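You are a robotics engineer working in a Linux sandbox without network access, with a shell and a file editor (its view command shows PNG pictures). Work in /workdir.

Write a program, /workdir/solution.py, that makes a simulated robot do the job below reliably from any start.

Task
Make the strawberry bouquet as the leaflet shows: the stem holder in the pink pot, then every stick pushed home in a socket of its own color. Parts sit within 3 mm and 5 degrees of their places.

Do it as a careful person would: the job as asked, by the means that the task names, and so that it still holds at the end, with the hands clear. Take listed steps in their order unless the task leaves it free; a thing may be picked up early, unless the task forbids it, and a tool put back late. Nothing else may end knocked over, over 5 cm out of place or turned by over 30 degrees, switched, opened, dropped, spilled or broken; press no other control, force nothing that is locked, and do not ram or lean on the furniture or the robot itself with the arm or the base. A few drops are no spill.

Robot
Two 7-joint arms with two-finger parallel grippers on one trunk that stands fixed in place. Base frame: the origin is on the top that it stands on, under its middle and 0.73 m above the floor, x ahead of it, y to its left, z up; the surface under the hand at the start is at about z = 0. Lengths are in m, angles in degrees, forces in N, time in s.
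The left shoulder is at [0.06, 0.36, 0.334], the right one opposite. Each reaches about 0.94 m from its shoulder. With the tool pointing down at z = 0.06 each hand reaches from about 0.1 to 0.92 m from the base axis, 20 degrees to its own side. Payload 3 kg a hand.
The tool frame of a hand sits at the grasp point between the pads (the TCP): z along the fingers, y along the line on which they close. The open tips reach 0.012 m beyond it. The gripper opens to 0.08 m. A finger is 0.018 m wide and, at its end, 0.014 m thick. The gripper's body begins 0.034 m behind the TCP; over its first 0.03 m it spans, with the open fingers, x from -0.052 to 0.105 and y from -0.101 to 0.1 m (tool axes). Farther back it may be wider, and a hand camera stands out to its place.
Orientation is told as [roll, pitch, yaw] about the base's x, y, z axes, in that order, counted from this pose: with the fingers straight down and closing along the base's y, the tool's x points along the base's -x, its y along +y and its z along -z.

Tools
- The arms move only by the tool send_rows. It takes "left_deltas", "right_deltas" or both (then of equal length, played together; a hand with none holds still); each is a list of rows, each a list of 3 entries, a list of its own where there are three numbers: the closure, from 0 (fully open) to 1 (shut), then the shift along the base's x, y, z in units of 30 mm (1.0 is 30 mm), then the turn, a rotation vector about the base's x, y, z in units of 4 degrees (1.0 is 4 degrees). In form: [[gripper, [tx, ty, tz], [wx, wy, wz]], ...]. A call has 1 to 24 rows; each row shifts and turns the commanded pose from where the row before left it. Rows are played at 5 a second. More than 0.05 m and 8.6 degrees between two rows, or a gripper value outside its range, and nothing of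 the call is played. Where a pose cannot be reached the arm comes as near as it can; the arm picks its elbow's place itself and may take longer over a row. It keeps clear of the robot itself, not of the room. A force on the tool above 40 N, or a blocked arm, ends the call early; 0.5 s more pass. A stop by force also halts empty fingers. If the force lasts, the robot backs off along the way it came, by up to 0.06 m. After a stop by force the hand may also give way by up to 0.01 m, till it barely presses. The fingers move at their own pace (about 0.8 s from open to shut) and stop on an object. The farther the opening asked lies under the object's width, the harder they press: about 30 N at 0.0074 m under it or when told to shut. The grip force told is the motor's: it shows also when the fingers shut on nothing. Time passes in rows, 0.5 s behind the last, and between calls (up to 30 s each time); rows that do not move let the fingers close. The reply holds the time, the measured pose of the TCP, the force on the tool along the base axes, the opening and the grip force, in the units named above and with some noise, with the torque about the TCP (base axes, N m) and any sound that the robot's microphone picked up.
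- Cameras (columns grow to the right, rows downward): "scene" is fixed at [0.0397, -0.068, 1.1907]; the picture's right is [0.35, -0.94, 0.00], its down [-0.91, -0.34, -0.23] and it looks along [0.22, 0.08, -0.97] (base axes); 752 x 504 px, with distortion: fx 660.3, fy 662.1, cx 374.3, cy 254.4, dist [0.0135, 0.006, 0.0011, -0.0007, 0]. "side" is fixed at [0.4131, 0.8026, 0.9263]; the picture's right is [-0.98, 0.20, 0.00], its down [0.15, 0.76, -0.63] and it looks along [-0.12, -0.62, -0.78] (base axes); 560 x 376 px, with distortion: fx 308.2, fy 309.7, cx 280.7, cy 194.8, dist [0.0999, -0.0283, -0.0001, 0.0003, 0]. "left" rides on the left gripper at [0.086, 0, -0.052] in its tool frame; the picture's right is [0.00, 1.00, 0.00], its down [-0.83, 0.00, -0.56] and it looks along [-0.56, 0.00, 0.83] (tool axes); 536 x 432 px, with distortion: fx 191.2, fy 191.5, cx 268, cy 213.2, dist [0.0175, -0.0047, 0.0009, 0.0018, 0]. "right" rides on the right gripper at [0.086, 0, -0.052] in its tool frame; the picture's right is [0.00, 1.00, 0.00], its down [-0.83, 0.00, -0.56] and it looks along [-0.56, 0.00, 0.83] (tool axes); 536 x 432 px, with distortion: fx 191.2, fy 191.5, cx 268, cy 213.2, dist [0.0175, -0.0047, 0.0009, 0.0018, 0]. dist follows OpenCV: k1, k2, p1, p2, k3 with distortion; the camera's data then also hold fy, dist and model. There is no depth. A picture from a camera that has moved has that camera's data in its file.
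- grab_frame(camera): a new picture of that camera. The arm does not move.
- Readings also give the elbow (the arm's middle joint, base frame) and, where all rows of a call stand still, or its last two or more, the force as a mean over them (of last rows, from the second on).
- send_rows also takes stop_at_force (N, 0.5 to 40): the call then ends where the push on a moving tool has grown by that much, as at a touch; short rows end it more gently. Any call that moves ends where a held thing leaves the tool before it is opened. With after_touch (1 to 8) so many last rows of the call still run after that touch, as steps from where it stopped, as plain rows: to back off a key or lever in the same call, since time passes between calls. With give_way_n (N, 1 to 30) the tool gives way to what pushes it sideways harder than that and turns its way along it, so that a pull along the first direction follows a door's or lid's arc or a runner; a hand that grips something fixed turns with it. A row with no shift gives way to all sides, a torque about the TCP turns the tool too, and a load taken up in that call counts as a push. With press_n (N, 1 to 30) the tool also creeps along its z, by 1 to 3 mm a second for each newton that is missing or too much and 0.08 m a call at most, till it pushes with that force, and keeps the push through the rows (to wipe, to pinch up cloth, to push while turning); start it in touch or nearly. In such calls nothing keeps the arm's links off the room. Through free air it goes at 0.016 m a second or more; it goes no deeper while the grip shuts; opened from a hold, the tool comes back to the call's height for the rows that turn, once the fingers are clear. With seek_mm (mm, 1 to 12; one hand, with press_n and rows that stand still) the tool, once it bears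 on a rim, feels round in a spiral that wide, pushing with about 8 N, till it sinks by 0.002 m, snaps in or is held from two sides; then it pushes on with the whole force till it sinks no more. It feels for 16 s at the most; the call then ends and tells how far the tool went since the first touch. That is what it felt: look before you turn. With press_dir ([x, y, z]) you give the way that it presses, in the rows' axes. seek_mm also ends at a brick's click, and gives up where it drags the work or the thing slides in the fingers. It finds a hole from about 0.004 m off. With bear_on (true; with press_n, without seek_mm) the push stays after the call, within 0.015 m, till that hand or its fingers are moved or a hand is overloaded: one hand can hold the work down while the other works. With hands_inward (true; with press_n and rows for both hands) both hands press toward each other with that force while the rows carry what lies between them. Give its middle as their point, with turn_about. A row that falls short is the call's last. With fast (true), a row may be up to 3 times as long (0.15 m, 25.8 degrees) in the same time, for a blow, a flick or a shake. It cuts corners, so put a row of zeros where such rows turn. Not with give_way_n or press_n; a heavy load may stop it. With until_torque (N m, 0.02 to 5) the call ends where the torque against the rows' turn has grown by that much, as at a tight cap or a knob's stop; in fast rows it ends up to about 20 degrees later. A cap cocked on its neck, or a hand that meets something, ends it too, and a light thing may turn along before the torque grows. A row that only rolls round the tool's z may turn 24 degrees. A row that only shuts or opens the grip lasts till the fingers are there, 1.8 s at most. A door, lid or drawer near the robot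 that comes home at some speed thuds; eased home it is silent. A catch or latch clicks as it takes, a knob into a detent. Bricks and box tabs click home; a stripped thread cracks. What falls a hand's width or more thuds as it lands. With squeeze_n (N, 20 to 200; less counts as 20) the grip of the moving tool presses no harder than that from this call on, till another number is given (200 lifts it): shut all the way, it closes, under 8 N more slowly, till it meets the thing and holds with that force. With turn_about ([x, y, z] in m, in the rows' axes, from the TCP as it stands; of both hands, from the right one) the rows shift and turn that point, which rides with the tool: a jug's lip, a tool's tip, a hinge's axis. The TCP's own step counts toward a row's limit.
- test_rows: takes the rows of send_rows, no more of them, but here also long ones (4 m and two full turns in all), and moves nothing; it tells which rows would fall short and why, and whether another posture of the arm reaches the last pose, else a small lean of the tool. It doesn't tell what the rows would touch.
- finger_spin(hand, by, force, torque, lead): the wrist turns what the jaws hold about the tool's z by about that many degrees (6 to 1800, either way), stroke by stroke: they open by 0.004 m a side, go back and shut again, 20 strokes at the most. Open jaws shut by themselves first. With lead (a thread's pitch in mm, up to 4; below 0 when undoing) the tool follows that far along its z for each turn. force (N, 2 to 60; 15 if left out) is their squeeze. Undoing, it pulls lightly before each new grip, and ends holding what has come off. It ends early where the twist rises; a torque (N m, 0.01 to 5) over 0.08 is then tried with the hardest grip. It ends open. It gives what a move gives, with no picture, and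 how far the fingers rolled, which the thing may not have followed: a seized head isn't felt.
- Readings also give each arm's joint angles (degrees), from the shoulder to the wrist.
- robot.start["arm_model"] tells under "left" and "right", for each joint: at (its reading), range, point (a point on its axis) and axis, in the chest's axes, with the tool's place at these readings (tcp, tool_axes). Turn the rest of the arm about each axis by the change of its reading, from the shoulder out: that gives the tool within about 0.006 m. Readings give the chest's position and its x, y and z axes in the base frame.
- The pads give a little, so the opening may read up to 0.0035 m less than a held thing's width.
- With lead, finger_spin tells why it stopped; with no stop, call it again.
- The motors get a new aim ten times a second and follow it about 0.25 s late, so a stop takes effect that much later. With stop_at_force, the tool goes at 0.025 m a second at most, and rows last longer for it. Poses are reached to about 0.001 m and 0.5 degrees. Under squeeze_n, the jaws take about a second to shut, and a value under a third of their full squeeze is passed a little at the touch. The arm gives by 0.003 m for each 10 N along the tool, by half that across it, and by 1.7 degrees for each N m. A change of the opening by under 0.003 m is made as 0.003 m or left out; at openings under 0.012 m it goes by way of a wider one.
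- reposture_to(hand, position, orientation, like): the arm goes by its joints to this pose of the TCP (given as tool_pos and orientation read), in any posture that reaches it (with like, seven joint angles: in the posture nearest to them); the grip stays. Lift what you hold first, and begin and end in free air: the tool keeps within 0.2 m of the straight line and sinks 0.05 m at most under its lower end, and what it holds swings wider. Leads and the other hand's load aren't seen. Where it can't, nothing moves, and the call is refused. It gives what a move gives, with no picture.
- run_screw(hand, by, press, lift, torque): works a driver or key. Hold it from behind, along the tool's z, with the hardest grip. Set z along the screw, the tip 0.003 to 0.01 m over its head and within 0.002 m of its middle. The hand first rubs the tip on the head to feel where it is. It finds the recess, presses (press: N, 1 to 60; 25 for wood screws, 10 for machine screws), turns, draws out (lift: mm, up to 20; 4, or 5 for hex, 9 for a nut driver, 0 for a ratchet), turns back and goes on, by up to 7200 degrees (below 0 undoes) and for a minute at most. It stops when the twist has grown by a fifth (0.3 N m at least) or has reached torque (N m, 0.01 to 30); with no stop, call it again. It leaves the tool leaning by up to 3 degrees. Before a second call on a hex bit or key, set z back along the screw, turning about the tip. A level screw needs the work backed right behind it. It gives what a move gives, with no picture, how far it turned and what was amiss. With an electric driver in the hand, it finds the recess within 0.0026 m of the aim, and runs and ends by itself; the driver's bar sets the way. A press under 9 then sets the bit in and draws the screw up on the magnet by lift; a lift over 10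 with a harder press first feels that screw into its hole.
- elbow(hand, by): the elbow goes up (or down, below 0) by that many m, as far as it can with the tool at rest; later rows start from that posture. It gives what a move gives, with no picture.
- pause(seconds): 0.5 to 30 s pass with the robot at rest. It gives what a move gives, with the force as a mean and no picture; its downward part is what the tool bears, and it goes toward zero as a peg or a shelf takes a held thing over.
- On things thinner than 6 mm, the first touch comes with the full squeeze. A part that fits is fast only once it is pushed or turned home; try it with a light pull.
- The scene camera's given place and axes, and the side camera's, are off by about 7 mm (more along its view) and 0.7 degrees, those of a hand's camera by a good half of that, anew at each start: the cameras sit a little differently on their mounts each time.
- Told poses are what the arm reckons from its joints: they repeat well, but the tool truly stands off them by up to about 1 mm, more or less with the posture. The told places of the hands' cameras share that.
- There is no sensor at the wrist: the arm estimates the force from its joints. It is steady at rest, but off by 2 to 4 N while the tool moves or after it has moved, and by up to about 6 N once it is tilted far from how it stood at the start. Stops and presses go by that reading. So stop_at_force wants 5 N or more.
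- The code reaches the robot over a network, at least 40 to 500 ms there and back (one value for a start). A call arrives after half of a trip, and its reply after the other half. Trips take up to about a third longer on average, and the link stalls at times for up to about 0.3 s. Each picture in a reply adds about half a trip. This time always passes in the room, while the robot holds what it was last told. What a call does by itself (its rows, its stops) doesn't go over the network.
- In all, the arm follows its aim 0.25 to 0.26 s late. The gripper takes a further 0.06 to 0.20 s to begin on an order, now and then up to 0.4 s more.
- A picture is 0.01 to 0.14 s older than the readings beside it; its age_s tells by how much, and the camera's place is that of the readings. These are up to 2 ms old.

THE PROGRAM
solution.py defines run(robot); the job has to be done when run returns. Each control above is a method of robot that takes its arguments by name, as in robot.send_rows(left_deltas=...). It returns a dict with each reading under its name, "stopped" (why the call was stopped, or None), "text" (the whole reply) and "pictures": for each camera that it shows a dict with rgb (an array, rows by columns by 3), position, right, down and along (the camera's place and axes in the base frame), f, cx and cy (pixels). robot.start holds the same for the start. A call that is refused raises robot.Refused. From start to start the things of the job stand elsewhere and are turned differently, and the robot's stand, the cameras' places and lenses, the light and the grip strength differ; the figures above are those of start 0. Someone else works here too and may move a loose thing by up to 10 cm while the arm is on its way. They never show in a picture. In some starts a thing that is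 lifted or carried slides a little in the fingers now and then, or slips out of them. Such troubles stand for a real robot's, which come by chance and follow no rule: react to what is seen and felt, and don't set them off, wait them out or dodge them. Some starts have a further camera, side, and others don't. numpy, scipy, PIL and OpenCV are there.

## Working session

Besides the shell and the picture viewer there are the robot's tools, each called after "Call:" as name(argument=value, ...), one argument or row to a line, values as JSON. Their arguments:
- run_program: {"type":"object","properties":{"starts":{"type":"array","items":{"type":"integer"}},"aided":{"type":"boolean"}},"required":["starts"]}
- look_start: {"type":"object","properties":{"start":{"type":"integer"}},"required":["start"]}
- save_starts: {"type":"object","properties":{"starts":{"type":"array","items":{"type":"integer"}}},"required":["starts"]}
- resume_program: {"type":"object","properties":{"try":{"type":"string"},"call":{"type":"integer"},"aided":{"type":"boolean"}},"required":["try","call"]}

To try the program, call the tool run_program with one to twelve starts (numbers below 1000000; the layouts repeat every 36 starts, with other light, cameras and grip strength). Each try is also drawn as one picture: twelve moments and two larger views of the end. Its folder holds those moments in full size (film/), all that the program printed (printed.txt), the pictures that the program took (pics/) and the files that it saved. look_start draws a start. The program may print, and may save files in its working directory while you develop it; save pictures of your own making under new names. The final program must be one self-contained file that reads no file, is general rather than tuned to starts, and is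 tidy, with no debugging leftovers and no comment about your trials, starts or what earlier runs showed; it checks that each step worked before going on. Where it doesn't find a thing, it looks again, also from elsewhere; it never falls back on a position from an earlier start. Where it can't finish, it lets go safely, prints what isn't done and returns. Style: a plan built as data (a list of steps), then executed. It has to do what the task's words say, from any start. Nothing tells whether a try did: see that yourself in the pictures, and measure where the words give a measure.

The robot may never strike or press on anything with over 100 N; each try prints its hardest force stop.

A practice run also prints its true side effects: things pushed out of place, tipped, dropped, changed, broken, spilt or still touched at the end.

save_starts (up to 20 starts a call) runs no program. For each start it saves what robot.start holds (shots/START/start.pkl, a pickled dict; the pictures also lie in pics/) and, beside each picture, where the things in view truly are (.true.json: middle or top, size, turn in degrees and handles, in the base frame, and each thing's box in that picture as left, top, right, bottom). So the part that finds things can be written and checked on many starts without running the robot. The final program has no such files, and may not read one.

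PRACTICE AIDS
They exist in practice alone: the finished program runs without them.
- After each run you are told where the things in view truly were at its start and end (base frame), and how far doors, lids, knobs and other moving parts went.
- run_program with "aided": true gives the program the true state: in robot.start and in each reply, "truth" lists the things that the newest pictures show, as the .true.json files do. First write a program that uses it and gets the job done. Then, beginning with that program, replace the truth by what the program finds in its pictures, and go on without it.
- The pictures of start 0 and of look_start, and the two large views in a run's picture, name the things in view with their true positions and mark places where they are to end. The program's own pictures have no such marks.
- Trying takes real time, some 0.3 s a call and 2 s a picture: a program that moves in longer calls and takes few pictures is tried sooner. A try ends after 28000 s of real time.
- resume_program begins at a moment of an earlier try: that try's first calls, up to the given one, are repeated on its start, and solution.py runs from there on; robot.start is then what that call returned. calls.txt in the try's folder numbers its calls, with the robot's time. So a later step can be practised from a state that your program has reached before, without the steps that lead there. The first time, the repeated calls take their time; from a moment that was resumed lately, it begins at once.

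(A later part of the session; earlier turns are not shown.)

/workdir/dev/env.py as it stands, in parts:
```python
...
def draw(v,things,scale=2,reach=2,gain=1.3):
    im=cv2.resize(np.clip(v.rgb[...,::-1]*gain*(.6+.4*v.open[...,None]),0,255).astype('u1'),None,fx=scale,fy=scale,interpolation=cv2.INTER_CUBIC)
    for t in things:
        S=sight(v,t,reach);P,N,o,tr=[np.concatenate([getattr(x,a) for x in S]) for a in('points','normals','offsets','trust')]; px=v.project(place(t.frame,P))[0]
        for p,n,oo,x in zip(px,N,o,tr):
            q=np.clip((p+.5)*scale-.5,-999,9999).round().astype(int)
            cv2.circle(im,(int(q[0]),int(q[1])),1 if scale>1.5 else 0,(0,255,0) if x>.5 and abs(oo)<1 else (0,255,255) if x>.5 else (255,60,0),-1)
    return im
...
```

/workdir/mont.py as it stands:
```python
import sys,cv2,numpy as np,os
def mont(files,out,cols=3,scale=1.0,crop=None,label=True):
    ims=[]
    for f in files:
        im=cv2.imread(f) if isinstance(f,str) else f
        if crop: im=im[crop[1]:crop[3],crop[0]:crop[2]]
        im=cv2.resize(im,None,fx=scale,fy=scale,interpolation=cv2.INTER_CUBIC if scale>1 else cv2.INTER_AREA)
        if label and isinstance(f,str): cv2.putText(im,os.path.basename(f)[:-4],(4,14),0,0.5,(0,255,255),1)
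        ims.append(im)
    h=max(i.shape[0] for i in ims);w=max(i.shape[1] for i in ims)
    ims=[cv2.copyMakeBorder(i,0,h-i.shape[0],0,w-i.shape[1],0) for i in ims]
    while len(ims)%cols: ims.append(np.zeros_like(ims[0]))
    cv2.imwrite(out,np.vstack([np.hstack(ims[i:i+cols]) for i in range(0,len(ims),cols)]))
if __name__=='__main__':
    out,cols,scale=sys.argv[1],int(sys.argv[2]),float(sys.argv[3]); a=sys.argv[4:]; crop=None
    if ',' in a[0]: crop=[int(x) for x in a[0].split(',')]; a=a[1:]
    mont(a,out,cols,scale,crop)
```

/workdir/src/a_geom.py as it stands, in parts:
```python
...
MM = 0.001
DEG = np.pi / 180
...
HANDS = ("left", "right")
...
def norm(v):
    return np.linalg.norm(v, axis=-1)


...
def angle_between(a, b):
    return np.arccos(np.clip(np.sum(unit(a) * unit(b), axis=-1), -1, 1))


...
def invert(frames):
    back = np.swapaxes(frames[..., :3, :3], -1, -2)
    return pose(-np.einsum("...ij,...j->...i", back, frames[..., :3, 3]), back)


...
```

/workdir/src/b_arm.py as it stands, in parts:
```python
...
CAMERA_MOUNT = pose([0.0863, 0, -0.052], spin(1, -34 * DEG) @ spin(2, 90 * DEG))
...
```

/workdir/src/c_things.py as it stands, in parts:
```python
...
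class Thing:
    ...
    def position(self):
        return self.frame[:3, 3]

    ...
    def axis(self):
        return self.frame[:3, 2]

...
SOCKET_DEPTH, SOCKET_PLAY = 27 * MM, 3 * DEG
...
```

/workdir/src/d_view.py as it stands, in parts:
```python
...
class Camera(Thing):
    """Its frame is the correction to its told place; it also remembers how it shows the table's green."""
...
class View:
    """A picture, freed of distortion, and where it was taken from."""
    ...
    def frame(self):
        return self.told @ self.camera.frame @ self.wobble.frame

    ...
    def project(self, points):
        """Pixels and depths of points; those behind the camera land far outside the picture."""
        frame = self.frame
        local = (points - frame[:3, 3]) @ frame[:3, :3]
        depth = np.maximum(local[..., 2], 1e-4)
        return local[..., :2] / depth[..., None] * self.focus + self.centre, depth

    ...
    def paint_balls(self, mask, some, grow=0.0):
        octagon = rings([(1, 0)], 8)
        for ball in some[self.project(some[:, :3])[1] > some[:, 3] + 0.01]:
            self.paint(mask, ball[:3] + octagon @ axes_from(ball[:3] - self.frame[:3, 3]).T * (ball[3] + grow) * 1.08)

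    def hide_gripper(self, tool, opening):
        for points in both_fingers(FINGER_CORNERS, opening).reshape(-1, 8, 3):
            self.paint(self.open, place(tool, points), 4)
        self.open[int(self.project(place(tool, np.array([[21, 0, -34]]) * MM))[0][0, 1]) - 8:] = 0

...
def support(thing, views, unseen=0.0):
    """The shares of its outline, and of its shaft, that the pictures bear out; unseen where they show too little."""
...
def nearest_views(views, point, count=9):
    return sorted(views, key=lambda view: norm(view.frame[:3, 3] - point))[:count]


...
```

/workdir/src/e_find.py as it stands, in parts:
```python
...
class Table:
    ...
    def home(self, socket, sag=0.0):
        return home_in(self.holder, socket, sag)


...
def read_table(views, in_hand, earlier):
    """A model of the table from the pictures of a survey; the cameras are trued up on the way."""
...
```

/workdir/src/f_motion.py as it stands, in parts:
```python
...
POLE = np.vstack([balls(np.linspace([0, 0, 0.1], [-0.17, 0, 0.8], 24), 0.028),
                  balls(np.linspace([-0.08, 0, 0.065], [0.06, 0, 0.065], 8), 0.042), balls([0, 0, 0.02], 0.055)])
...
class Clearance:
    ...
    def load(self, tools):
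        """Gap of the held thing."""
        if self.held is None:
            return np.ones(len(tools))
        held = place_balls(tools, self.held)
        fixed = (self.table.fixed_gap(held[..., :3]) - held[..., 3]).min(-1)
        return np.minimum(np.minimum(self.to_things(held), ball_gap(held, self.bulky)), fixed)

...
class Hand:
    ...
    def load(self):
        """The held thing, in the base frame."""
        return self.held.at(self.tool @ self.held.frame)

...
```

```bash
cd /workdir && cat src/g_work.py; sed -n 1,186p src/c_things.py
```

```text
# Where each hand's camera stands in a survey: x, y and which way it is turned.
STATIONS = {"left": [(0.42, 0.53, -10), (0.28, 0.49, 20), (0.27, 0.31, 0), (0.42, 0.30, -50), (0.41, 0.12, -80),
                     (0.24, 0.14, -30), (0.34, 0.0, 30)],
            "right": [(0.42, -0.40, 10), (0.27, -0.38, 0), (0.24, -0.20, 25), (0.42, -0.20, 60), (0.41, -0.01, 90),
                      (0.22, -0.04, 40), (0.35, 0.08, -20)]}
OUTPOSTS = {"left": [(0.42, 0.74, -20), (0.2, 0.68, 10), (0.58, 0.42, -60)],  # further ones, while a stick is missing
            "right": [(0.56, -0.44, 60), (0.17, -0.52, -20), (0.14, -0.15, 0)]}
SURVEY_HEIGHT = 0.295
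SEEN = 0.25  # the evidence from which on a thing counts as seen


def aimed_cameras(spots, target, yaws):
    """Tool poses that put the camera on the spots, looking at the target."""
    along = unit(target - spots)
    down = unit(across(heading(yaws), along))
    return pose(spots, np.stack([np.cross(down, along), down, along], -1)) @ invert(CAMERA_MOUNT)


def backdrop(eyes, points):
    """Where the lines of sight through the points meet the table's top; far away if they don't."""
    rays = unit(points - eyes)
    return eyes + rays * eyes[..., 2:] / np.maximum(-rays[..., 2:], 0.01)


def before_green(table, eyes, points):
    """Whether the points are seen with the open table behind them."""
    ground = backdrop(eyes, points)
    return table.inside(ground, 0.03) & (np.abs(ground[..., 0] - table.middle[0] - 0.26) < 0.22)


def held_up(hand, reason):
    """A move that the robot refused has touched nothing."""
    return (Detour if reason.startswith("refused") else Setback)(f"the {hand.name} hand was held up ({reason})")


def best_fit(trials, reaches, unseen=0.5):
    """Fits each thing to its picture.  Returns the one borne out best, the first being favoured, and its evidence."""
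    rated = []
    for thing, view in trials:
        fit([thing], [view], reaches)
        rated.append((thing, evidence(thing, view, unseen)))
    return max(rated, key=lambda pair: pair[1] * (1.15 if pair is rated[0] else 1))


def jostled(frame):
    """The frame, and the same a little off in each direction."""
    return [frame, *shifted(frame, np.vstack([np.eye(3), -np.eye(3)]) * 6 * MM)]


class Workplace:
    """The robot, together with what it knows of the table."""

    def __init__(self, robot):
        self.robot, self.readings, self.knocks = robot, robot.start, 0
        self.hands = {name: Hand(self, name) for name in HANDS}
        self.cameras = {name: Camera() for name in HANDS}
        self.table = Table(*green_extent([View(picture, Camera()) for picture in robot.start["pictures"].values()]))

    def call(self, control, **arguments):
        try:
            self.readings = getattr(self.robot, control)(**arguments)
        except self.robot.Refused as refusal:
            return f"refused: {refusal}"
        for hand in self.hands.values():
            if hand.held and (hand.opening < EMPTY
                              or f"({hand.name} hand): the held thing left" in str(self.readings["stopped"])):
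                hand.held, hand.closure = None, 1 - hand.opening / FULL_OPENING
                raise Setback(f"the {hand.name} hand has lost its load")
        return self.readings["stopped"]

    def other(self, hand):
        return self.hands[OTHER[hand.name]]

    def clearance(self, hand, things=None):
        return Clearance(hand.arm, self.table, self.table.obstacles() if things is None else things, hand.opening,
                         self.other(hand).balls(), hand.held and hand.held.balls())

    def travel(self, hand, posture, things=None):
        if hand.arm.apart(hand.posture, posture) < 8 * MM:
            return
        route = self.clearance(hand, things).route(hand.posture, posture, hand.way_back[:40])
        if route is None:
            raise Detour(f"the {hand.name} hand has no clear way")
        for waypoint in route:
            hand.way_back.insert(0, hand.posture)
            stopped = hand.swing(waypoint)
            if stopped:
                self.knocks += "force" in stopped
                raise held_up(hand, stopped)

    def park(self, hand, things=None):
        """Takes the arm to its rest; the other arm goes first if it bars the way."""
        try:
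            self.travel(hand, rest_posture(hand.arm), things)
        except Detour:
            for some in (self.other(hand), hand):
                self.travel(some, rest_posture(some.arm), things)
        hand.way_back.clear()

    def go_to_any(self, hand, tools, costs, things=None):
        """Goes to the cheapest of the tool poses that is in free air and can be reached.  Tells if there was one."""
        clear = self.clearance(hand, things)
        roomy = np.nonzero(np.min([*clear.hand(tools, hand.opening), clear.load(tools)], 0) > 12 * MM)[0]
        index, postures, strain = clear.postures_for(tools[roomy], hand.posture, 10 * DEG, 1)
        for posture in postures[np.argsort(0.5 * strain + costs[roomy[index]])[:12:4]]:
            with suppress(Detour):
                self.travel(hand, posture, things)
                return True
        return False

    def look(self, hand, without=None):
        """A picture from the hand's camera, less its own gripper; its place is reckoned from the tool's."""
        view = View(self.robot.grab_frame(camera=hand.name)["pictures"][hand.name], self.cameras[hand.name])
        view.told = hand.tool @ CAMERA_MOUNT
        view.hide_gripper(hand.tool, hand.opening)
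        loads = [some.load.balls() for some in self.hands.values() if some.held and some is not without]
        view.bodies = np.vstack([POLE, self.other(hand).arm.balls(self.other(hand).posture, self.other(hand).opening),
                                 hand.balls()[:len(FOOT_BALLS) + 12], *loads])
        return view

    def look_from(self, hand, spot, target, yaw, things):
        """A picture from the nearest viewpoint that can be reached, or None."""
        toward_middle = -np.sign(spot[1])
        changes = grid([0, -0.04, 0.04], np.array([0, 0.05, 0.1]) * toward_middle, [0, 0.03, 0.06, 0.1, 0.15, 0.2],
                       np.array([0, -25, 25, -55, 55, -90, 90]) * DEG)
        tools = aimed_cameras(spot + changes[:, :3], target, yaw + changes[:, 3])
        if not self.go_to_any(hand, tools, 15 * norm(changes[:, :3]) + 0.5 * np.abs(changes[:, 3]), things):
            return None
        view = self.look(hand)
        view.paint_balls(view.open, view.bodies, MM)
        return view

    def survey(self):
        """Looks over the whole table, from places that differ a little each time, and models it anew."""
        things, views = np.vstack([self.table.obstacles(), self.table.unseen()]), []
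        for hand in sorted(self.hands.values(), key=lambda hand: hand.held is not None):
            self.park(hand)
        missing = 0 < len(self.table.sticks) < len(SOCKETS) - any(hand.held for hand in self.hands.values())
        for hand in self.hands.values():
            stations = np.array(OUTPOSTS[hand.name] * missing + STATIONS[hand.name])
            for x, y, yaw in stations + RANDOM.uniform(-1, 1, stations.shape) * [0.02, 0.02, 20]:
                target = self.table.middle + [x, y, 0]
                views.append(self.look_from(hand, target + EZ * SURVEY_HEIGHT, target, yaw * DEG, things))
            self.park(hand, things)
        in_hand = [hand.held for hand in self.hands.values() if hand.held]
        self.table = read_table(list(filter(None, views)), in_hand, self.table)

    def shown(self, thing, view, twin=None):
        """The picture, less the parts where the robot or other things hide this one."""
        return view.clear_for(twin or thing, np.vstack([self.table.obstacles(thing), view.bodies]))

    def stands(self, stick, view):
        """Fits a stick that was just pushed home to the picture, and tells if it leans no more than its socket allows."""
        view, upright = self.shown(stick, view), stick.axis
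        fit([stick], [view], (7, 4, 2.5, 1.5))
        return evidence(stick, view) > SEEN and angle_between(stick.axis, upright) < 6 * DEG

    def spot(self, thing, view, guesses=(), play=None, needed=SEEN):
        """A twin of the thing where the picture shows it, near its frame or the guessed ones; or None.

        An arm's told pose is off by a little, differently in each posture, so a hand is steered by
        where its own camera shows a thing from close by.
        """
        play = play or (([3, 3, 2.5], [2, 2, 4]) if thing.kind else ([3, 3, 1], [0.2, 0.2, 2]))
        trials = [thing.at(frame).loosened(leeway(*play)) for frame in list(guesses) or [thing.frame]]
        best, borne_out = best_fit([(trial, self.shown(thing, view, trial)) for trial in trials], (7, 4, 2.5, 1.5))
        return best if borne_out > needed else None

    def spot_in_pot(self, view):
        """The seated holder as the picture shows it, going by the pot's rim, which the sticks hide least."""
        pot, holder = self.table.pot, self.table.holder
        seen = self.spot(pot, view, needed=0.2)
        if seen is None or norm(seen.position - pot.position) > 8 * MM:
            raise Setback("the pot is not where it was seen")
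        shift = self.spot(pot, view, play=(1, 0.2), needed=-1).position - pot.position
        return self.spot(holder, view, [shifted(holder.frame, shift)], (0.5, [0.2, 0.2, 1.2]), needed=-1)

    def refit_hold(self, hand, view, reaches, guesses=()):
        """The held thing fitted to the picture, and the picture with its place told in the tool's frame."""
        view = view.relative_to(hand.tool)
        return best_fit([(hand.held.at(frame), view) for frame in list(guesses) or [hand.held.frame]], reaches)[0], view

    def measure_hold(self, hand):
        """Finds out where the held stick's tip is, by looking at it before bare table.  Tells if it was seen."""
        hand.measured += 1
        if hand.measured == 3 or hand.opening < hand.width - 0.8 * MM:
            self.find_load(hand)  # the hand's own camera hardly shows how far out in the fingers the head sits
            self.park(self.other(hand))
        things = np.vstack([self.table.obstacles(), POLE, *(some.arm.foot for some in self.hands.values())])
        clear = Clearance(None, self.table, things, 0, things[:0])
        for attempt in range(4):
            scale = RANDOM.uniform(min(attempt / 3, 0.6), 1, (600, 1))
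            shifts, turns = (RANDOM.normal(0, size, (600, 3)) * scale for size in (0.1, 0.5))
            tools = pose(hand.tool[:3, 3] + shifts, Rotation.from_rotvec(turns).as_matrix() @ hand.tool[:3, :3])
            eyes = place(tools, CAMERA_MOUNT[None, :3, 3])
            ground = backdrop(eyes, place(tools, np.linspace(hand.held.position, hand.held.tip, 4)[1:]))
            room = clear.to_points(np.linspace(0.7 * eyes + 0.3 * ground, ground, 16, axis=2))
            bare = ((unit(ground - eyes)[:, -1, 2] < -0.55) & (room[:, -1] > 0.025) & self.table.inside(ground[:, -1], 0.1)
                    & (ground[:, -1, 0] > 0.15) & (tools[:, 2, 3] < 0.55))
            costs = 10 * norm(shifts) + 2 * norm(turns) - 20 * room.sum(1)
            if bare.any() and self.go_to_any(hand, tools[bare], costs[bare]):
                view = self.look(hand)
                view.shaded = True
                trial, view = self.refit_hold(hand, view, (10, 6, 3, 2, 1.5), jostled(hand.held.frame))
                if evidence(trial, view) > SEEN and coloured(trial, view) > 0.45 and shows_tip(view, trial):
                    hand.confirmed = hand.confirmed + 1 if norm(trial.tip - hand.held.tip) < 2.5 * MM else 0
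                    hand.held.frame = trial.frame
                    return True
        return False

    def look_across(self, hand):
        """The other hand's picture of the plane in which the held stick can swing, or None."""
        watcher, tool, reach = self.other(hand), hand.tool, norm(hand.held.balls()[:, :3]).max() + 0.01
        plane = place(tool, rings([(reach * share, 0) for share in (0.4, 0.7, 1)])[:, [0, 2, 1]])
        sides = unit(RANDOM.normal([0, 0, 0.3], 0.4, (800, 3)) + np.outer(RANDOM.choice([-1, 1], 800), EY))
        eyes = place(tool, sides * RANDOM.uniform(0.19, 0.26, (800, 1)))
        marks = np.vstack([plane[:24:3], np.linspace(hand.load.position, hand.load.tip, 8)])
        sight_lines = np.linspace(eyes[:, None], marks, 10, axis=2)[:, :, :-1]
        hidden = ball_gap(balls(sight_lines, 0).reshape(-1, 9, 4), place_balls(tool, BODY_BALLS)).reshape(800, -1) < 0
        costs = (5 * (1 - np.abs(sides[:, 1])) + 6 * hidden.mean(1)
                 + 3 * (1 - before_green(self.table, eyes[:, None], marks).mean(1)))
        costs += 4 * (norm(eyes - (watcher.tool @ CAMERA_MOUNT)[:3, 3]) < 0.12)  # a second look is from elsewhere
        some = np.repeat(np.argsort(costs)[:150], 3)
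        tools = aimed_cameras(eyes[some], tool[:3, 3], RANDOM.uniform(0, 2 * np.pi, len(some)))
        if not self.go_to_any(watcher, tools, costs[some], np.vstack([self.table.obstacles(), balls(plane, 0.015)])):
            return None
        return self.look(watcher, without=hand)

    def find_load(self, hand):
        """Finds the held stick, wherever it has swung or slid to between the pads.  Tells if it was seen."""
        view = self.look_across(hand)
        if view is None:
            return False
        held, tool = hand.held, hand.tool
        turns, belows, asides = grid(np.arange(0, 360, 3) * DEG, [0] if hand.on_head else span(0.022, held.kind.length, 0.005),
                                     np.array([-8, -4, 0, 4, 8]) * MM).T
        frames = pose(axes=spin(1, turns)) @ pose(np.outer(belows, held.axis) + np.outer(asides, np.cross(EY, held.axis)),
                                                  held.frame[:3, :3])
        mask = view.open.copy()
        view.paint_balls(mask, view.bodies)
        heads = fuse([view], place(tool @ frames, held.core), View.colours, [mask])[..., SHADE[held.kind.colour]].mean(1)
        shafts = fuse([view], place(tool @ frames, np.outer(-span(*held.shaft, 5 * MM), EZ)), View.lines, [mask]).mean(1)
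        votes, guesses = shafts * (1 if hand.on_head else heads), [held.frame]
        for _ in range(6):
            guesses.append(frames[np.argmax(votes)])
            votes[(norm(frames[:, :3, 3] - guesses[-1][:3, 3]) < 0.015) & (frames[:, :3, 2] @ guesses[-1][:3, 2] > 0.98)] = 0
        trials = [gripped(held, frame).at(tool @ frame) for frame in guesses]
        for trial in trials:
            trial.leeway = leeway(4, [1, 5, 10 * held.kind.flat + 0.01])
        seen, borne_out = best_fit([(trial, self.shown(held, view, trial)) for trial in trials], (7, 4, 2.5, 1.5), unseen=0.1)
        if borne_out > SEEN:
            hand.take(held, invert(tool) @ seen.frame)
        return borne_out > SEEN

    def has_slid(self, hand, view, by_tip):
        trial, view = self.refit_hold(hand, view, (4, 2.5, 1.5))
        gain = evidence(trial, view) - evidence(hand.held, view)
        return (hand.confirmed < 2 and norm(trial.tip - hand.held.tip) > 2.2 * MM
                and gain > (0.02 if by_tip and shows_tip(view, trial) else 0.1))
# ---------------------------------------------------------------------------- the things

@dataclass(eq=False)
class Solid:
    """A convex part of one colour, given by points that span it."""
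    points: np.ndarray
    colour: str


@dataclass(eq=False)
class Thing:
    """Something with a pose.  leeway says how far a fit may shift it and turn it about its hinge."""
    frame: np.ndarray
    leeway: np.ndarray
    solids: tuple = ()
    filling: np.ndarray = None
    kind = shaft = rack = None
    hinge = pose()

    @property
    def position(self):
        return self.frame[:3, 3]

    @property
    def axis(self):
        return self.frame[:3, 2]

    def balls(self):
        return place_balls(self.frame, self.filling)

    def at(self, frame):
        twin = copy.copy(self)
        twin.frame = frame
        return twin

    def loosened(self, leeway):
        """A twin with this leeway along and about the base's axes."""
        twin = copy.copy(self)
        twin.hinge, twin.leeway = pose(axes=self.frame[:3, :3].T), leeway
        return twin


def leeway(shift_mm, turn_deg):
    return np.concatenate([np.broadcast_to(shift_mm, 3) * MM, np.broadcast_to(turn_deg, 3) * DEG])


def rings(profile, count=24):
    """Points of a body of revolution, from its (radius, height) pairs."""
    around = heading(np.arange(count) * 2 * np.pi / count)
    return np.vstack([around * radius + EZ * height for radius, height in profile])


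def ring_of_balls(radius, height, size):
    return balls(rings([(radius, height)], max(1, int(2 * np.pi * radius / (0.8 * size)))), size)


SLIDING = leeway([8, 8, 0.01], [0.01, 0.01, 6])
SHAFT_RADIUS = 2 * MM
SOCKET_DEPTH, SOCKET_PLAY = 27 * MM, 3 * DEG
HOLDER_SEAT = 50 * MM
HOLDER_RADIUS, HOLDER_TOP = 54 * MM, 8 * MM
POT_RIM = (66.7 * MM, 76 * MM)
RACK_HEIGHT = 30 * MM
RACK_HOLES = ((2, 4), (3, 3))
RACK_PITCH, RACK_FLOOR, RACK_PLAY = 60 * MM, 6 * MM, 2 * DEG
LEAFLET_WIDTH, LEAFLET_FOOT, LEAFLET_TOP = 0.422, np.array([0, 0, 0.0046]), np.array([0.1417, 0, 0.25])

BERRY = rings(np.array([(3.6, 27.7), (8.7, 23.5), (13.2, 15.6), (16.3, 7.3), (17.5, 0.5), (16.6, -7.4), (14.8, -10),
                        (7, -13.7)]) * MM)
BERRY_FILLING = np.array([[0, 0, 2, 17], [0, 0, 11, 14.3], [0, 0, 20, 9], [0, 0, -13, 10], [8, 0, -3, 9], [-8, 0, -3, 9],
                          [0, 8, -3, 9], [0, -8, -3, 9]]) * MM
HEART = np.array([[side * x, y, z] for x, z in [(0, -16), (15.4, -0.3), (17.6, 5.5), (16.4, 10.3), (12.2, 13.7)]
                  for side in (-1, 1) for y in (-5.7, 5.7)]) * MM
HEART_FILLING = balls(np.array([[x, 0, z] for x, z in [(-11.5, 7), (-6, 7.5), (0, 5), (6, 7.5), (11.5, 7), (-10, 2),
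                                                       (10, 2), (-5, -3), (5, -3), (0, -9)]]) * MM, 7 * MM)


@dataclass(eq=False)
class Kind:
    """A kind of stick, with the ring of sockets that takes it."""
    name: str
    count: int
    length: float  # from the middle of the head to the tip
    colour: str
    socket_colour: str
    ring: float  # radius on which the sockets' mouths lie
    height: float
    lean: float
    first_azimuth: float
    tube: float  # outer radius of a socket
    flat: bool = False

    @property
    def thickness(self):
        return 12 * MM if self.flat else 34 * MM

    def mouths(self):
        """Frames of the sockets' mouths on the holder: z points out of the socket, y away from the middle."""
        azimuths = self.first_azimuth + np.arange(self.count) * 2 * np.pi / self.count
        return pose(heading(azimuths) * self.ring + EZ * self.height,
                    spin(2, azimuths - np.pi / 2) @ spin(0, -self.lean))


# In the order of the leaflet.
KINDS = (Kind("gold strawberry", 1, 114.2 * MM, "gold", "gold", 0, 55 * MM, 0, 0, 8.3 * MM),
         Kind("white strawberry", 4, 114 * MM, "white", "white", 25.8 * MM, 32.5 * MM, 16.7 * DEG, 45 * DEG, 6.1 * MM),
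         Kind("chocolate heart", 4, 142 * MM, "red", "red", 36.4 * MM, 31.2 * MM, 22 * DEG, 0, 5 * MM, flat=True),
         Kind("pink strawberry", 8, 85.7 * MM, "pink", "rose", 50.5 * MM, 30.1 * MM, 32.3 * DEG, 22.5 * DEG, 5.5 * MM))
SOCKETS = [(kind, mouth) for kind in KINDS for mouth in kind.mouths()]


class Stick(Thing):
    """Its frame sits in the head, with z from the tip to the head and y square to a heart's faces."""

    def __init__(self, kind, frame, rack=None, socket=None):
        self.kind, self.rack, self.socket = kind, rack, socket
        self.head = HEART_FILLING if kind.flat else BERRY_FILLING
        self.stem = balls(np.outer(span(-18 * MM, -kind.length, 5 * MM), EZ), SHAFT_RADIUS + 0.5 * MM)
        roll = 20 if kind.flat else 0.01
        super().__init__(frame, leeway(0.7, [2, 2, roll]) if self.standing else leeway(6, [8, 8, roll]),
                         (Solid(HEART if kind.flat else BERRY, kind.colour),), np.vstack([self.head, self.stem]))
        self.core = 0.7 * self.solids[0].points[np.linspace(0, len(self.solids[0].points) - 1, 20).astype(int)]
        self.shaft = ((20 if kind.flat else 25) * MM, kind.length - (SOCKET_DEPTH if self.standing else 0))
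        if self.standing:
            self.hinge = pose(-EZ * kind.length)

    @property
    def standing(self):
        return bool(self.rack) or self.socket is not None

    @property
    def tip(self):
        return self.position - self.axis * self.kind.length


def make_holder(frame):
    solids = [Solid(rings([(HOLDER_RADIUS, 0), (HOLDER_RADIUS, HOLDER_TOP)], 48), "leaf")]
    filling = [ring_of_balls(radius * MM, 3.5 * MM, 6 * MM) for radius in (50, 38, 24, 10)]
    for kind, mouth in SOCKETS:
        length = (kind.height - HOLDER_TOP) / np.cos(kind.lean)
        solids.append(Solid(place(mouth, rings([(kind.tube, 0), (kind.tube, -length)], 16)), kind.socket_colour))
        filling.append(place_balls(mouth, balls(np.outer(span(-3 * MM, -length, 6 * MM), EZ), kind.tube + 0.3 * MM)))
    return Thing(frame, SLIDING, tuple(solids), np.vstack(filling))


def home_in(holder, socket, sag=0.0):
    """The frame of a stick that is pushed home in the socket, and leans outward by so much more than the socket."""
    kind, mouth = SOCKETS[socket]
    return holder.frame @ mouth @ pose(-EZ * SOCKET_DEPTH, spin(0, -sag * (kind.lean > 0))) @ pose(EZ * kind.length)


def make_pot(frame):
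    radius, height = POT_RIM
    filling = [ring_of_balls(radius - 4 * MM, height - 4 * MM, 5 * MM)]
    filling += [ring_of_balls(radius * wide - 12 * MM, height * high, 12 * MM)
                for wide, high in ((0.96, 0.7), (0.91, 0.45), (0.86, 0.18))]
    return Thing(frame, SLIDING, (Solid(rings([POT_RIM], 60), "pink"),), np.vstack(filling))


def make_block(frame, size):
    """A wooden rack or tray."""
    x, y = np.array(size) / 2
    edge, bulk = 4 * MM, 12 * MM
    outline = np.vstack([grid(span(edge - x, x - edge, edge * 1.5), [edge - y, y - edge], [RACK_HEIGHT - edge]),
                         grid([edge - x, x - edge], span(edge - y, y - edge, edge * 1.5), [RACK_HEIGHT - edge])])
    inside = grid(span(bulk - x, x - bulk, bulk * 1.2), span(bulk - y, y - bulk, bulk * 1.2), [RACK_HEIGHT - bulk])
    return Thing(frame, SLIDING, (Solid(grid([-x, x], [-y, y], [0, RACK_HEIGHT]), "wood"),),
                 np.vstack([balls(outline, edge + MM), balls(inside, bulk + MM)]))


def make_leaflet(frame):
    """Its frame sits in the middle of its foot, with x toward its back."""
    y, rise = LEAFLET_WIDTH / 2, LEAFLET_TOP - LEAFLET_FOOT
    behind = unit(np.cross(EY, rise))

    def sheet(shares, widths, size):
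        share, width = grid(shares, widths).T
        return balls(LEAFLET_FOOT + np.outer(share, rise) + np.outer(width, EY) + behind * size * 0.8, size)

    filling = [sheet(span(0.06, 0.94, 0.07), span(0.02 - y, y - 0.02, 0.02), 0.02),
               sheet([0, 1], span(-y, y, 0.01), 0.007), sheet(span(0, 1, 0.035), [-y, y], 0.007),
               balls(grid([LEAFLET_TOP[0]], span(0.03 - y, y - 0.03, 0.04), span(0.03, 0.18, 0.04)), 0.03)]
    corners = np.array([end + side * y * EY for end in (LEAFLET_FOOT, LEAFLET_TOP) for side in (-1, 1)])
    return Thing(frame, SLIDING, (Solid(corners, "white"),), np.vstack(filling))
```

```bash
cd /workdir && cat dev/rec.py; sed -n 500,600p runs/054_start2204/calls.txt | cut -c1-220; ls runs/054_start2204/pics/*.png | tail -75 | xargs -n1 basename | tr '\n' ' '; cat runs/054_start2204/pics/548_left.json
```

```text
exec(open('/workdir/dev/env.py').read())
def rec(run): 
    d=glob.glob(f'/workdir/runs/{run}')[0]; R=pickle.load(open(d+'/rec.pkl','rb')); R['dir']=d; return R
KBY={k.colour:k for k in KINDS}
def pic(R,i):
    if 'P' not in R:
        R['P']=[None]+[next(iter(rep['pictures'].items())) for c,kw,rep in R['calls'] if c=='grab_frame']
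        R['F']=[None]+[f for f in sorted(glob.glob(R['dir']+'/pics/*.png'),key=lambda f:int(f.split('/')[-1].split('_')[0])) if not f.split('/')[-1].startswith('000')]
    p=dict(R['P'][i][1]); p['rgb']=cv2.imread(R['F'][i])[...,::-1].copy(); return p
def mkview(R,d):
    c=Camera(); c.frame=d['cam']; c.green=d['green']; p=pic(R,d['pic']); v=View(p,c); v.told=d['told']; v.shaded=d.get('shaded',False); v.open=cv2.imdecode(d['open'],0).astype('f4'); v.rgb=cv2.undistort(p['rgb'],v.lens,np.array(p['dist'])); v.pic=d['pic']; return v
def mkthing(d):
    t=make_holder(d['frame']) if d['name']=='holder' else make_pot(d['frame']) if d['name']=='pot' else Stick(KBY[d['name']],d['frame'],d['racked'],d['socket'])
    t.hinge=d['hinge']; t.leeway=d['leeway']; return t
def events(R,what,pics=None): return [e for e in R['events'] if e['what']==what and (pics is None or e['views'][-1]['pic'] in pics)]
def show(R,e,size=110,scale=3,gain=1.3,which='after'):
    v=mkview(R,e['views'][-1]); t=mkthing(e[which]); im=draw(v,[t],scale,gain=gain)
    px=v.project(t.balls()[:,:3])[0].clip(0,[535,431]); c=((px.min(0)+px.max(0))/2).clip(size,[536-size,432-size]).astype(int)
    im=im[(c[1]-size)*scale:(c[1]+size)*scale,(c[0]-size)*scale:(c[0]+size)*scale].copy(); cv2.putText(im,'%s#%d'%(e['what'],v.pic),(4,16),0,.6,(0,255,255),2); return im
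def table_of(e):
    T=Table(*e['walls']); T.pot=make_pot(e['pot']); T.holder=make_holder(e['holder']) if e['holder'] is not None else None; T.leaflet=make_leaflet(e['leaflet'])
    T.racks=[make_block(f,np.array(h)*RACK_PITCH) for f,h in zip(e['racks'],RACK_HOLES)]; T.sticks=[Stick(KINDS[i],f,r,s) for i,f,r,s in e['sticks']]; return T
def readings(R,n):
    return next(rep for c,kw,rep in R['calls'][:n][::-1] if c!='grab_frame')
class _Replay:
    class Refused(Exception): pass
    def __init__(s,R): s.R=R; s.start=R['start']
    def grab_frame(s,camera): return dict(pictures={camera:pic(s.R,s.n)})
def survey_of(R,e,fresh=False):
    """the views of a recorded survey, the held things and the table before it"""
    P=_Replay(R); W=Job(P); n=0; V=[]
    S=events(R,'survey'); i=[x['calls'] for x in S].index(e['calls'])
    if i and not fresh:
        for h in HANDS: W.cameras[h].frame,W.cameras[h].green=S[i-1]['cams'][h]
    for h,d in zip(HANDS,e['held']):
        if d: W.hands[h].held=mkthing(d)
    for c,kw,rep in R['calls'][:e['calls']]:
        if c!='grab_frame': W.readings=rep; continue
        n+=1
        if n>=e['pics'][0]:
            P.n=n; v=W.look(W.hands[kw['camera']]); v.paint_balls(v.open,v.bodies,MM); p=pic(R,n); v.rgb=cv2.undistort(p['rgb'],v.lens,np.array(p['dist'])); v.pic=n; v.truth=rep.get('truth'); V.append(v)
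    return V,[h.held for h in W.hands.values() if h.held]
500 826.6 s send_rows
501 830.3 s send_rows
502 830.4 s grab_frame
503 833.5 s reposture_to
504 836.4 s reposture_to
505 836.4 s grab_frame
506 838.1 s reposture_to
507 838.2 s grab_frame
508 840.8 s reposture_to
509 840.9 s grab_frame
510 843.0 s reposture_to
511 843.0 s grab_frame
512 845.9 s reposture_to
513 846.0 s grab_frame
514 847.1 s reposture_to
515 848.9 s reposture_to
516 849.0 s grab_frame
517 850.1 s reposture_to
518 852.2 s reposture_to
519 853.5 s reposture_to
520 853.5 s grab_frame
521 855.5 s reposture_to
522 857.2 s reposture_to
523 859.2 s reposture_to
524 859.3 s grab_frame
525 860.9 s reposture_to
526 861.0 s grab_frame
527 862.2 s reposture_to
528 864.0 s reposture_to
529 864.0 s grab_frame
530 865.2 s reposture_to
531 866.8 s reposture_to
532 866.9 s grab_frame
533 868.0 s reposture_to
534 869.6 s reposture_to
535 869.7 s grab_frame
536 870.9 s reposture_to
537 873.2 s reposture_to
538 873.3 s grab_frame
539 874.4 s reposture_to
540 876.2 s reposture_to
541 877.1 s reposture_to
542 877.2 s grab_frame
543 879.2 s reposture_to
544 881.7 s reposture_to
545 895.6 s reposture_to
546 898.5 s reposture_to
547 899.5 s send_rows
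548 899.6 s grab_frame
549 903.0 s send_rows
550 904.9 s send_rows
551 905.7 s send_rows
552 905.8 s grab_frame
553 907.1 s send_rows
554 907.2 s grab_frame
555 911.9 s send_rows
556 911.9 s grab_frame
557 914.9 s reposture_to
558 915.0 s grab_frame
559 916.5 s reposture_to
560 919.0 s reposture_to
561 921.3 s reposture_to
562 921.4 s grab_frame
563 923.8 s send_rows
564 923.9 s grab_frame
565 924.9 s send_rows
566 927.1 s send_rows
567 928.1 s send_rows
568 931.8 s send_rows
569 931.9 s grab_frame
570 936.3 s reposture_to
571 938.1 s reposture_to
572 940.6 s reposture_to
573 943.5 s reposture_to
574 944.4 s send_rows
575 944.5 s grab_frame
576 948.0 s send_rows
577 949.5 s send_rows
578 950.3 s send_rows
579 950.4 s grab_frame
580 951.6 s send_rows
581 951.7 s grab_frame
582 956.4 s send_rows
583 956.5 s grab_frame
584 959.4 s reposture_to
585 959.6 s grab_frame
586 962.0 s reposture_to
587 963.8 s reposture_to
588 965.4 s reposture_to
589 966.3 s reposture_to
590 966.4 s grab_frame
591 968.8 s send_rows
592 968.9 s grab_frame
593 970.0 s send_rows
594 972.3 s send_rows
595 973.3 s send_rows
596 977.0 s send_rows
597 977.0 s grab_frame
598 981.7 s reposture_to
599 983.7 s reposture_to
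600 986.1 s reposture_to
592_right.png 596_right.png 603_right.png 607_right.png 609_right.png 611_right.png 613_right.png 617_right.png 619_right.png 624_right.png 631_left.png 635_left.png 637_left.png 639_left.png 641_left.png 646_left.png 648_left.png 653_left.png 660_right.png 665_right.png 667_right.png 669_right.png 671_right.png 677_right.png 679_right.png 684_right.png 692_right.png 696_right.png 698_right.png 701_right.png 703_right.png 708_right.png 710_right.png 715_right.png 720_right.png 724_right.png 726_right.png 728_right.png 730_right.png 733_right.png 736_right.png 741_right.png 747_left.png 756_right.png 758_right.png 762_right.png 765_right.png 773_right.png 776_right.png 784_right.png 787_right.png 789_right.png 794_right.png 799_left.png 801_left.png 812_right.png 817_right.png 825_right.png 830_right.png 832_right.png 837_right.png 841_left.png 844_left.png 847_left.png 849_left.png 852_left.png 855_left.png 858_left.png 861_right.png 863_right.png 866_right.png 869_right.png 872_right.png 875_right.png 878_right.png {"position": [0.3744, 0.19, 0.2875], "right": [-0.8843, 0.4528, 0.1132], "down": [0.3402, 0.7914, -0.5079], "along": [-0.3196, -0.4107, -0.8539], "f": 191.2, "cx": 268.0, "cy": 213.2, "fy": 191.5, "dist": [0.0175, -0.0047, 0.0009, 0.0018, 0], "model": "radial", "age_s": 0.113}
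```

```bash
cd /workdir && cat > dev/t_final.py <<'EOF'
exec(open('dev/env.py').read())
import json
def last_survey(run, upto=10**6, count=14):
    F=sorted(glob.glob(f'runs/{run}/pics/*.png'),key=lambda f:int(f.split('/')[-1].split('_')[0]))
    F=[f for f in F if 0<int(f.split('/')[-1].split('_')[0])<=upto][-count:]
    cams={h:Camera() for h in HANDS}; V=[]
    for f in F:
        p=json.load(open(f[:-4]+'.json')); p['rgb']=cv2.imread(f)[...,::-1].copy(); h=f[:-4].split('_')[-1]
        v=View(p,cams[h]); v.hide_gripper(v.told@invert(CAMERA_MOUNT),.08); v.paint_balls(v.open,POLE); v.name=f.split('/')[-1]
        v.rgb=cv2.undistort(p['rgb'],v.lens,np.array(p['dist'])); V.append(v)
    return V
class Earlier:
    def planted(s,kind): return kind.count
if __name__=='__main__':
  for run in sys.argv[1:]:
    t=time.time(); V=last_survey(run)
    try: T=read_table(V,[],Earlier())
    except Exception as e: print(run,e); continue
    print(run,'%.0fs'%(time.time()-t),len(T.sticks))
    S=sorted([s for s in T.sticks if s.socket is not None],key=lambda s:s.socket)
    print('  lean',' '.join('%5.1f'%(angle_between(s.axis,T.home(s.socket)[:3,2])/DEG) for s in S))
    print('  dz  ',' '.join('%5.1f'%((s.position-T.home(s.socket,SOCKET_PLAY)[:3,3])[2]/MM) for s in S))
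    print('  off ',' '.join('%5.1f'%(norm(s.position-T.home(s.socket,SOCKET_PLAY)[:3,3])/MM) for s in S))
    print('  vote',' '.join('%5.2f'%s.score for s in S))
    print('  sup ',' '.join('%5.2f'%support(s,nearest_views(V,s.position))[0] for s in S))
    print('  loose',[(s.kind.colour,s.position.round(3),s.axis.round(2),round(s.score,2)) for s in T.sticks if s.socket is None],flush=True)
EOF
ls -d runs/054* runs/051*; export OMP_NUM_THREADS=1; (python3 dev/t_final.py 054_start2204 054_start4044 054_start8952 > /tmp/a.txt 2>&1 &) ; python3 dev/t_final.py 054_start7185 054_start5371 054_start6390 > /tmp/b.txt 2>&1; sleep 3; cat /tmp/a.txt /tmp/b.txt
```

```text
runs/051_start4044
runs/051_start4113
runs/051_start4297
runs/051_start4641
runs/051_start495
runs/051_start6323
runs/051_start7109
runs/051_start7231
runs/051_start7719
runs/051_start8272
runs/054_start2204
runs/054_start3262
runs/054_start4959
runs/054_start5145
runs/054_start5371
runs/054_start6390
runs/054_start7185
runs/054_start841
runs/054_start8952
runs/054_start9250
054_start2204 3s 17
  lean   3.3   3.1   3.2   2.9   2.6   0.6   2.9   2.4   2.4   3.2   5.3   3.4   3.3   3.3   3.0   3.2   3.7
  dz    -0.1  -0.9   0.1   0.1   0.6   2.1   1.8   2.5   2.2   1.9  -2.4   1.3   2.0   2.8   2.1   2.4   1.6
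  off    4.9   1.7   0.8   1.0   1.4   5.9   1.8   2.6   2.5   2.1   5.6   1.6   2.2   2.9   2.2   2.5   1.7
  vote  0.75  0.49  0.80  0.82  0.77  0.54  0.81  0.85  0.86  0.53  0.42  0.68  0.81  0.79  0.80  0.76  0.62
  sup   0.36  0.45  0.60  0.57  0.50  0.12  0.73  0.77  0.75  0.46  0.11  0.52  0.59  0.55  0.56  0.47  0.53
  loose []
054_start4044 'float' object has no attribute 'astype'
054_start8952 3s 17
  lean   2.5   3.0   3.3   3.0   2.5   3.0   2.8   2.6   3.2   3.1   3.5   2.9   3.4   3.1   3.4   3.4   3.5
  dz     0.2   0.4   0.2   0.3   0.5   2.4   2.3   2.5   2.5   1.5   2.0   2.4   1.7   2.1   2.4   2.4   2.0
  off    4.9   0.8   1.3   1.4   0.9   2.4   2.6   3.0   2.6   1.7   2.2   2.5   1.9   2.1   2.5   2.5   2.1
  vote  0.76  0.74  0.81  0.78  0.65  0.63  0.83  0.87  0.90  0.74  0.70  0.77  0.80  0.78  0.76  0.81  0.66
  sup   0.30  0.51  0.63  0.56  0.41  0.77  0.80  0.82  0.77  0.57  0.53  0.64  0.54  0.52  0.51  0.68  0.49
  loose []
054_start7185 the pot is not in sight
054_start5371 3s 17
  lean   2.2   3.3   3.3   3.0   2.7   3.2   2.5   2.8   2.9   3.1   3.6   3.3   2.7   3.0   3.2   2.4   3.4
  dz    -0.6   0.5   0.1   0.0   0.5   2.6   2.2   1.9   2.3   1.3   1.7   1.8   1.9   2.2   2.4   2.4   1.5
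  off    4.5   1.0   1.1   1.4   1.3   2.7   2.5   2.2   2.4   1.4   1.9   2.0   2.0   2.2   2.5   2.5   1.7
  vote  0.79  0.77  0.76  0.80  0.76  0.79  0.86  0.85  0.87  0.69  0.62  0.79  0.75  0.78  0.79  0.79  0.75
  sup   0.37  0.53  0.56  0.56  0.54  0.73  0.80  0.83  0.85  0.50  0.51  0.59  0.47  0.49  0.51  0.49  0.59
  loose []
054_start6390 3s 17
  lean   2.7   2.3   3.7   4.7   3.3   3.0   3.4   2.9   2.3   3.9   3.3   3.7   3.9   3.8   3.6   3.6   2.0
  dz     0.3   0.3   0.9   0.4   0.3   2.6   2.1   2.3   2.8   2.0   2.4   1.6   1.3   1.4   2.0   2.3   2.4
  off    4.2   1.2   1.2   1.2   1.1   2.8   2.1   2.4   3.1   2.1   2.5   1.8   1.8   1.7   2.2   2.3   2.5
  vote  0.41  0.50  0.76  0.67  0.73  0.86  0.80  0.82  0.84  0.74  0.59  0.77  0.62  0.76  0.71  0.63  0.76
  sup   0.35  0.40  0.55  0.51  0.57  0.79  0.71  0.76  0.78  0.65  0.54  0.59  0.54  0.58  0.55  0.47  0.57
  loose []
```

```bash
cd /workdir && grep -n "def fit" -A62 src/d_view.py; grep -n "def support" -A25 src/d_view.py
```

```text
308:def fit(things, views, reaches=(5, 3, 2, 1.5), loose=None, freedom=1.0):
309-    """Moves the loose ones among things, cameras and wobbles until the outlines match the pictures."""
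310-    loose = list(things) if loose is None else loose
311-    first = [item.frame for item in loose]
312-    block = {item: np.arange(6) + 6 * i for i, item in enumerate(loose)}
313-    stiffness = np.concatenate([item.leeway * freedom for item in loose]) ** -2.0
314-    twists = np.zeros(len(stiffness))
315-    for reach in reaches:
316-        terms = []
317-        for view, thing in itertools.product(views, things):
318-            for seen in sight(view, thing, reach):
319-                if seen.trust.sum() > 0.1:
320-                    slopes = {item: slope for item, slope in slopes_of(view, thing, seen).items() if item in block}
321-                    terms.append((np.concatenate([block[item] for item in slopes]), np.hstack(list(slopes.values())),
322-                                  seen.offsets, seen.trust * seen.weight, seen.swell))
323-        step = np.zeros(len(twists))
324-        for scale in (reach, reach / 2, reach / 3):
325-            matrix, vector = np.diag(stiffness), -stiffness * twists
326-            for columns, slope, offsets, trust, swell in terms:
327-                weight = trust / (1 + ((offsets - slope @ step[columns]) / max(scale, 0.6)) ** 2)
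328-                weighted = (slope - weight @ slope / (weight.sum() + swell ** -2)).T * weight
329-                matrix[np.ix_(columns, columns)] += weighted @ slope
330-                vector[columns] += weighted @ offsets
331-            step = np.linalg.solve(matrix, vector)
332-        twists += step
333-        for item, frame in zip(loose, first):
334-            item.frame = twisted(frame @ item.hinge, twists[block[item]]) @ invert(item.hinge)
335-
336-
258:def support(thing, views, unseen=0.0):
259-    """The shares of its outline, and of its shaft, that the pictures bear out; unseen where they show too little."""
260-    found, expected = np.full(2, 4.0 * unseen), np.full(2, 4.0)
261-    for view in views:
262-        for part, seen in enumerate(sight(view, thing, 2)[:2]):
263-            shown = sample(view.open, view.project(place(thing.frame, seen.points))[0]).sum()
264-            hidden = 0.5 * unseen * (len(seen.points) - shown)
265-            expected[part] += shown + hidden
266-            found[part] += seen.trust @ np.exp(-(seen.offsets / (1.2 + seen.swell, 0.8)[part]) ** 2) + unseen * hidden
267-    return found / expected
268-
269-
270-def coloured(stick, view):
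271-    """The share of its head that shows in its colour; a half where the picture shows too little."""
272-    pixels, _ = view.project(place(stick.frame, stick.core))
273-    shown, tones = sample(view.open, pixels), sample(view.tones, pixels)
274-    if stick.kind.colour != "white":  # glare has no colour
275-        shown = shown * (tones[:, 2] < 5.4)
276-    if not stick.kind.flat:  # seen from its shaft's side, a berry hides behind its leaves
277-        shown = shown * np.clip(1.6 + 2.4 * unit(view.frame[:3, 3] - stick.position) @ stick.axis, 0, 1) ** 3
278-    return (colour_shares(tones)[:, SHADE[stick.kind.colour]] @ shown + 1) / (shown.sum() + 2)
279-
280-
281-def evidence(thing, view, unseen=0.5):
282-    """From 0 to 1, how well the picture bears out the thing's pose; what it does not show counts as unseen."""
283-    outline_share, shaft_share = support(thing, [view], unseen)
```

```bash
cd /workdir && cat > /tmp/v.py <<'EOF'
__name__='x'
exec(open('dev/t_final.py').read())
V=last_survey('054_start2204'); T=read_table(V,[],Earlier())
bad=[s for s in T.sticks if s.socket in (5,10)]
print([(s.socket,s.position) for s in bad], T.pot.position)
ims=[]
for v in sorted(V,key=lambda v:norm(v.frame[:3,3]-bad[0].position))[:6]:
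    im=draw(v,bad,4,gain=1.1); c=v.project(np.mean([s.position for s in bad],0)[None])[0][0].clip(70,[536-70,432-70]).astype(int)
    im=im[(c[1]-70)*4:(c[1]+70)*4,(c[0]-70)*4:(c[0]+70)*4].copy(); cv2.putText(im,v.name,(4,16),0,.6,(0,255,255),2); ims.append(im)
cv2.imwrite('/tmp/o.png',np.vstack([np.hstack(ims[:3]),np.hstack(ims[3:])]))
EOF
python3 /tmp/v.py
```

```text
[(5, array([0.395, 0.074, 0.187])), (10, array([0.351, 0.152, 0.125]))] [ 0.316  0.074 -0.   ]
```

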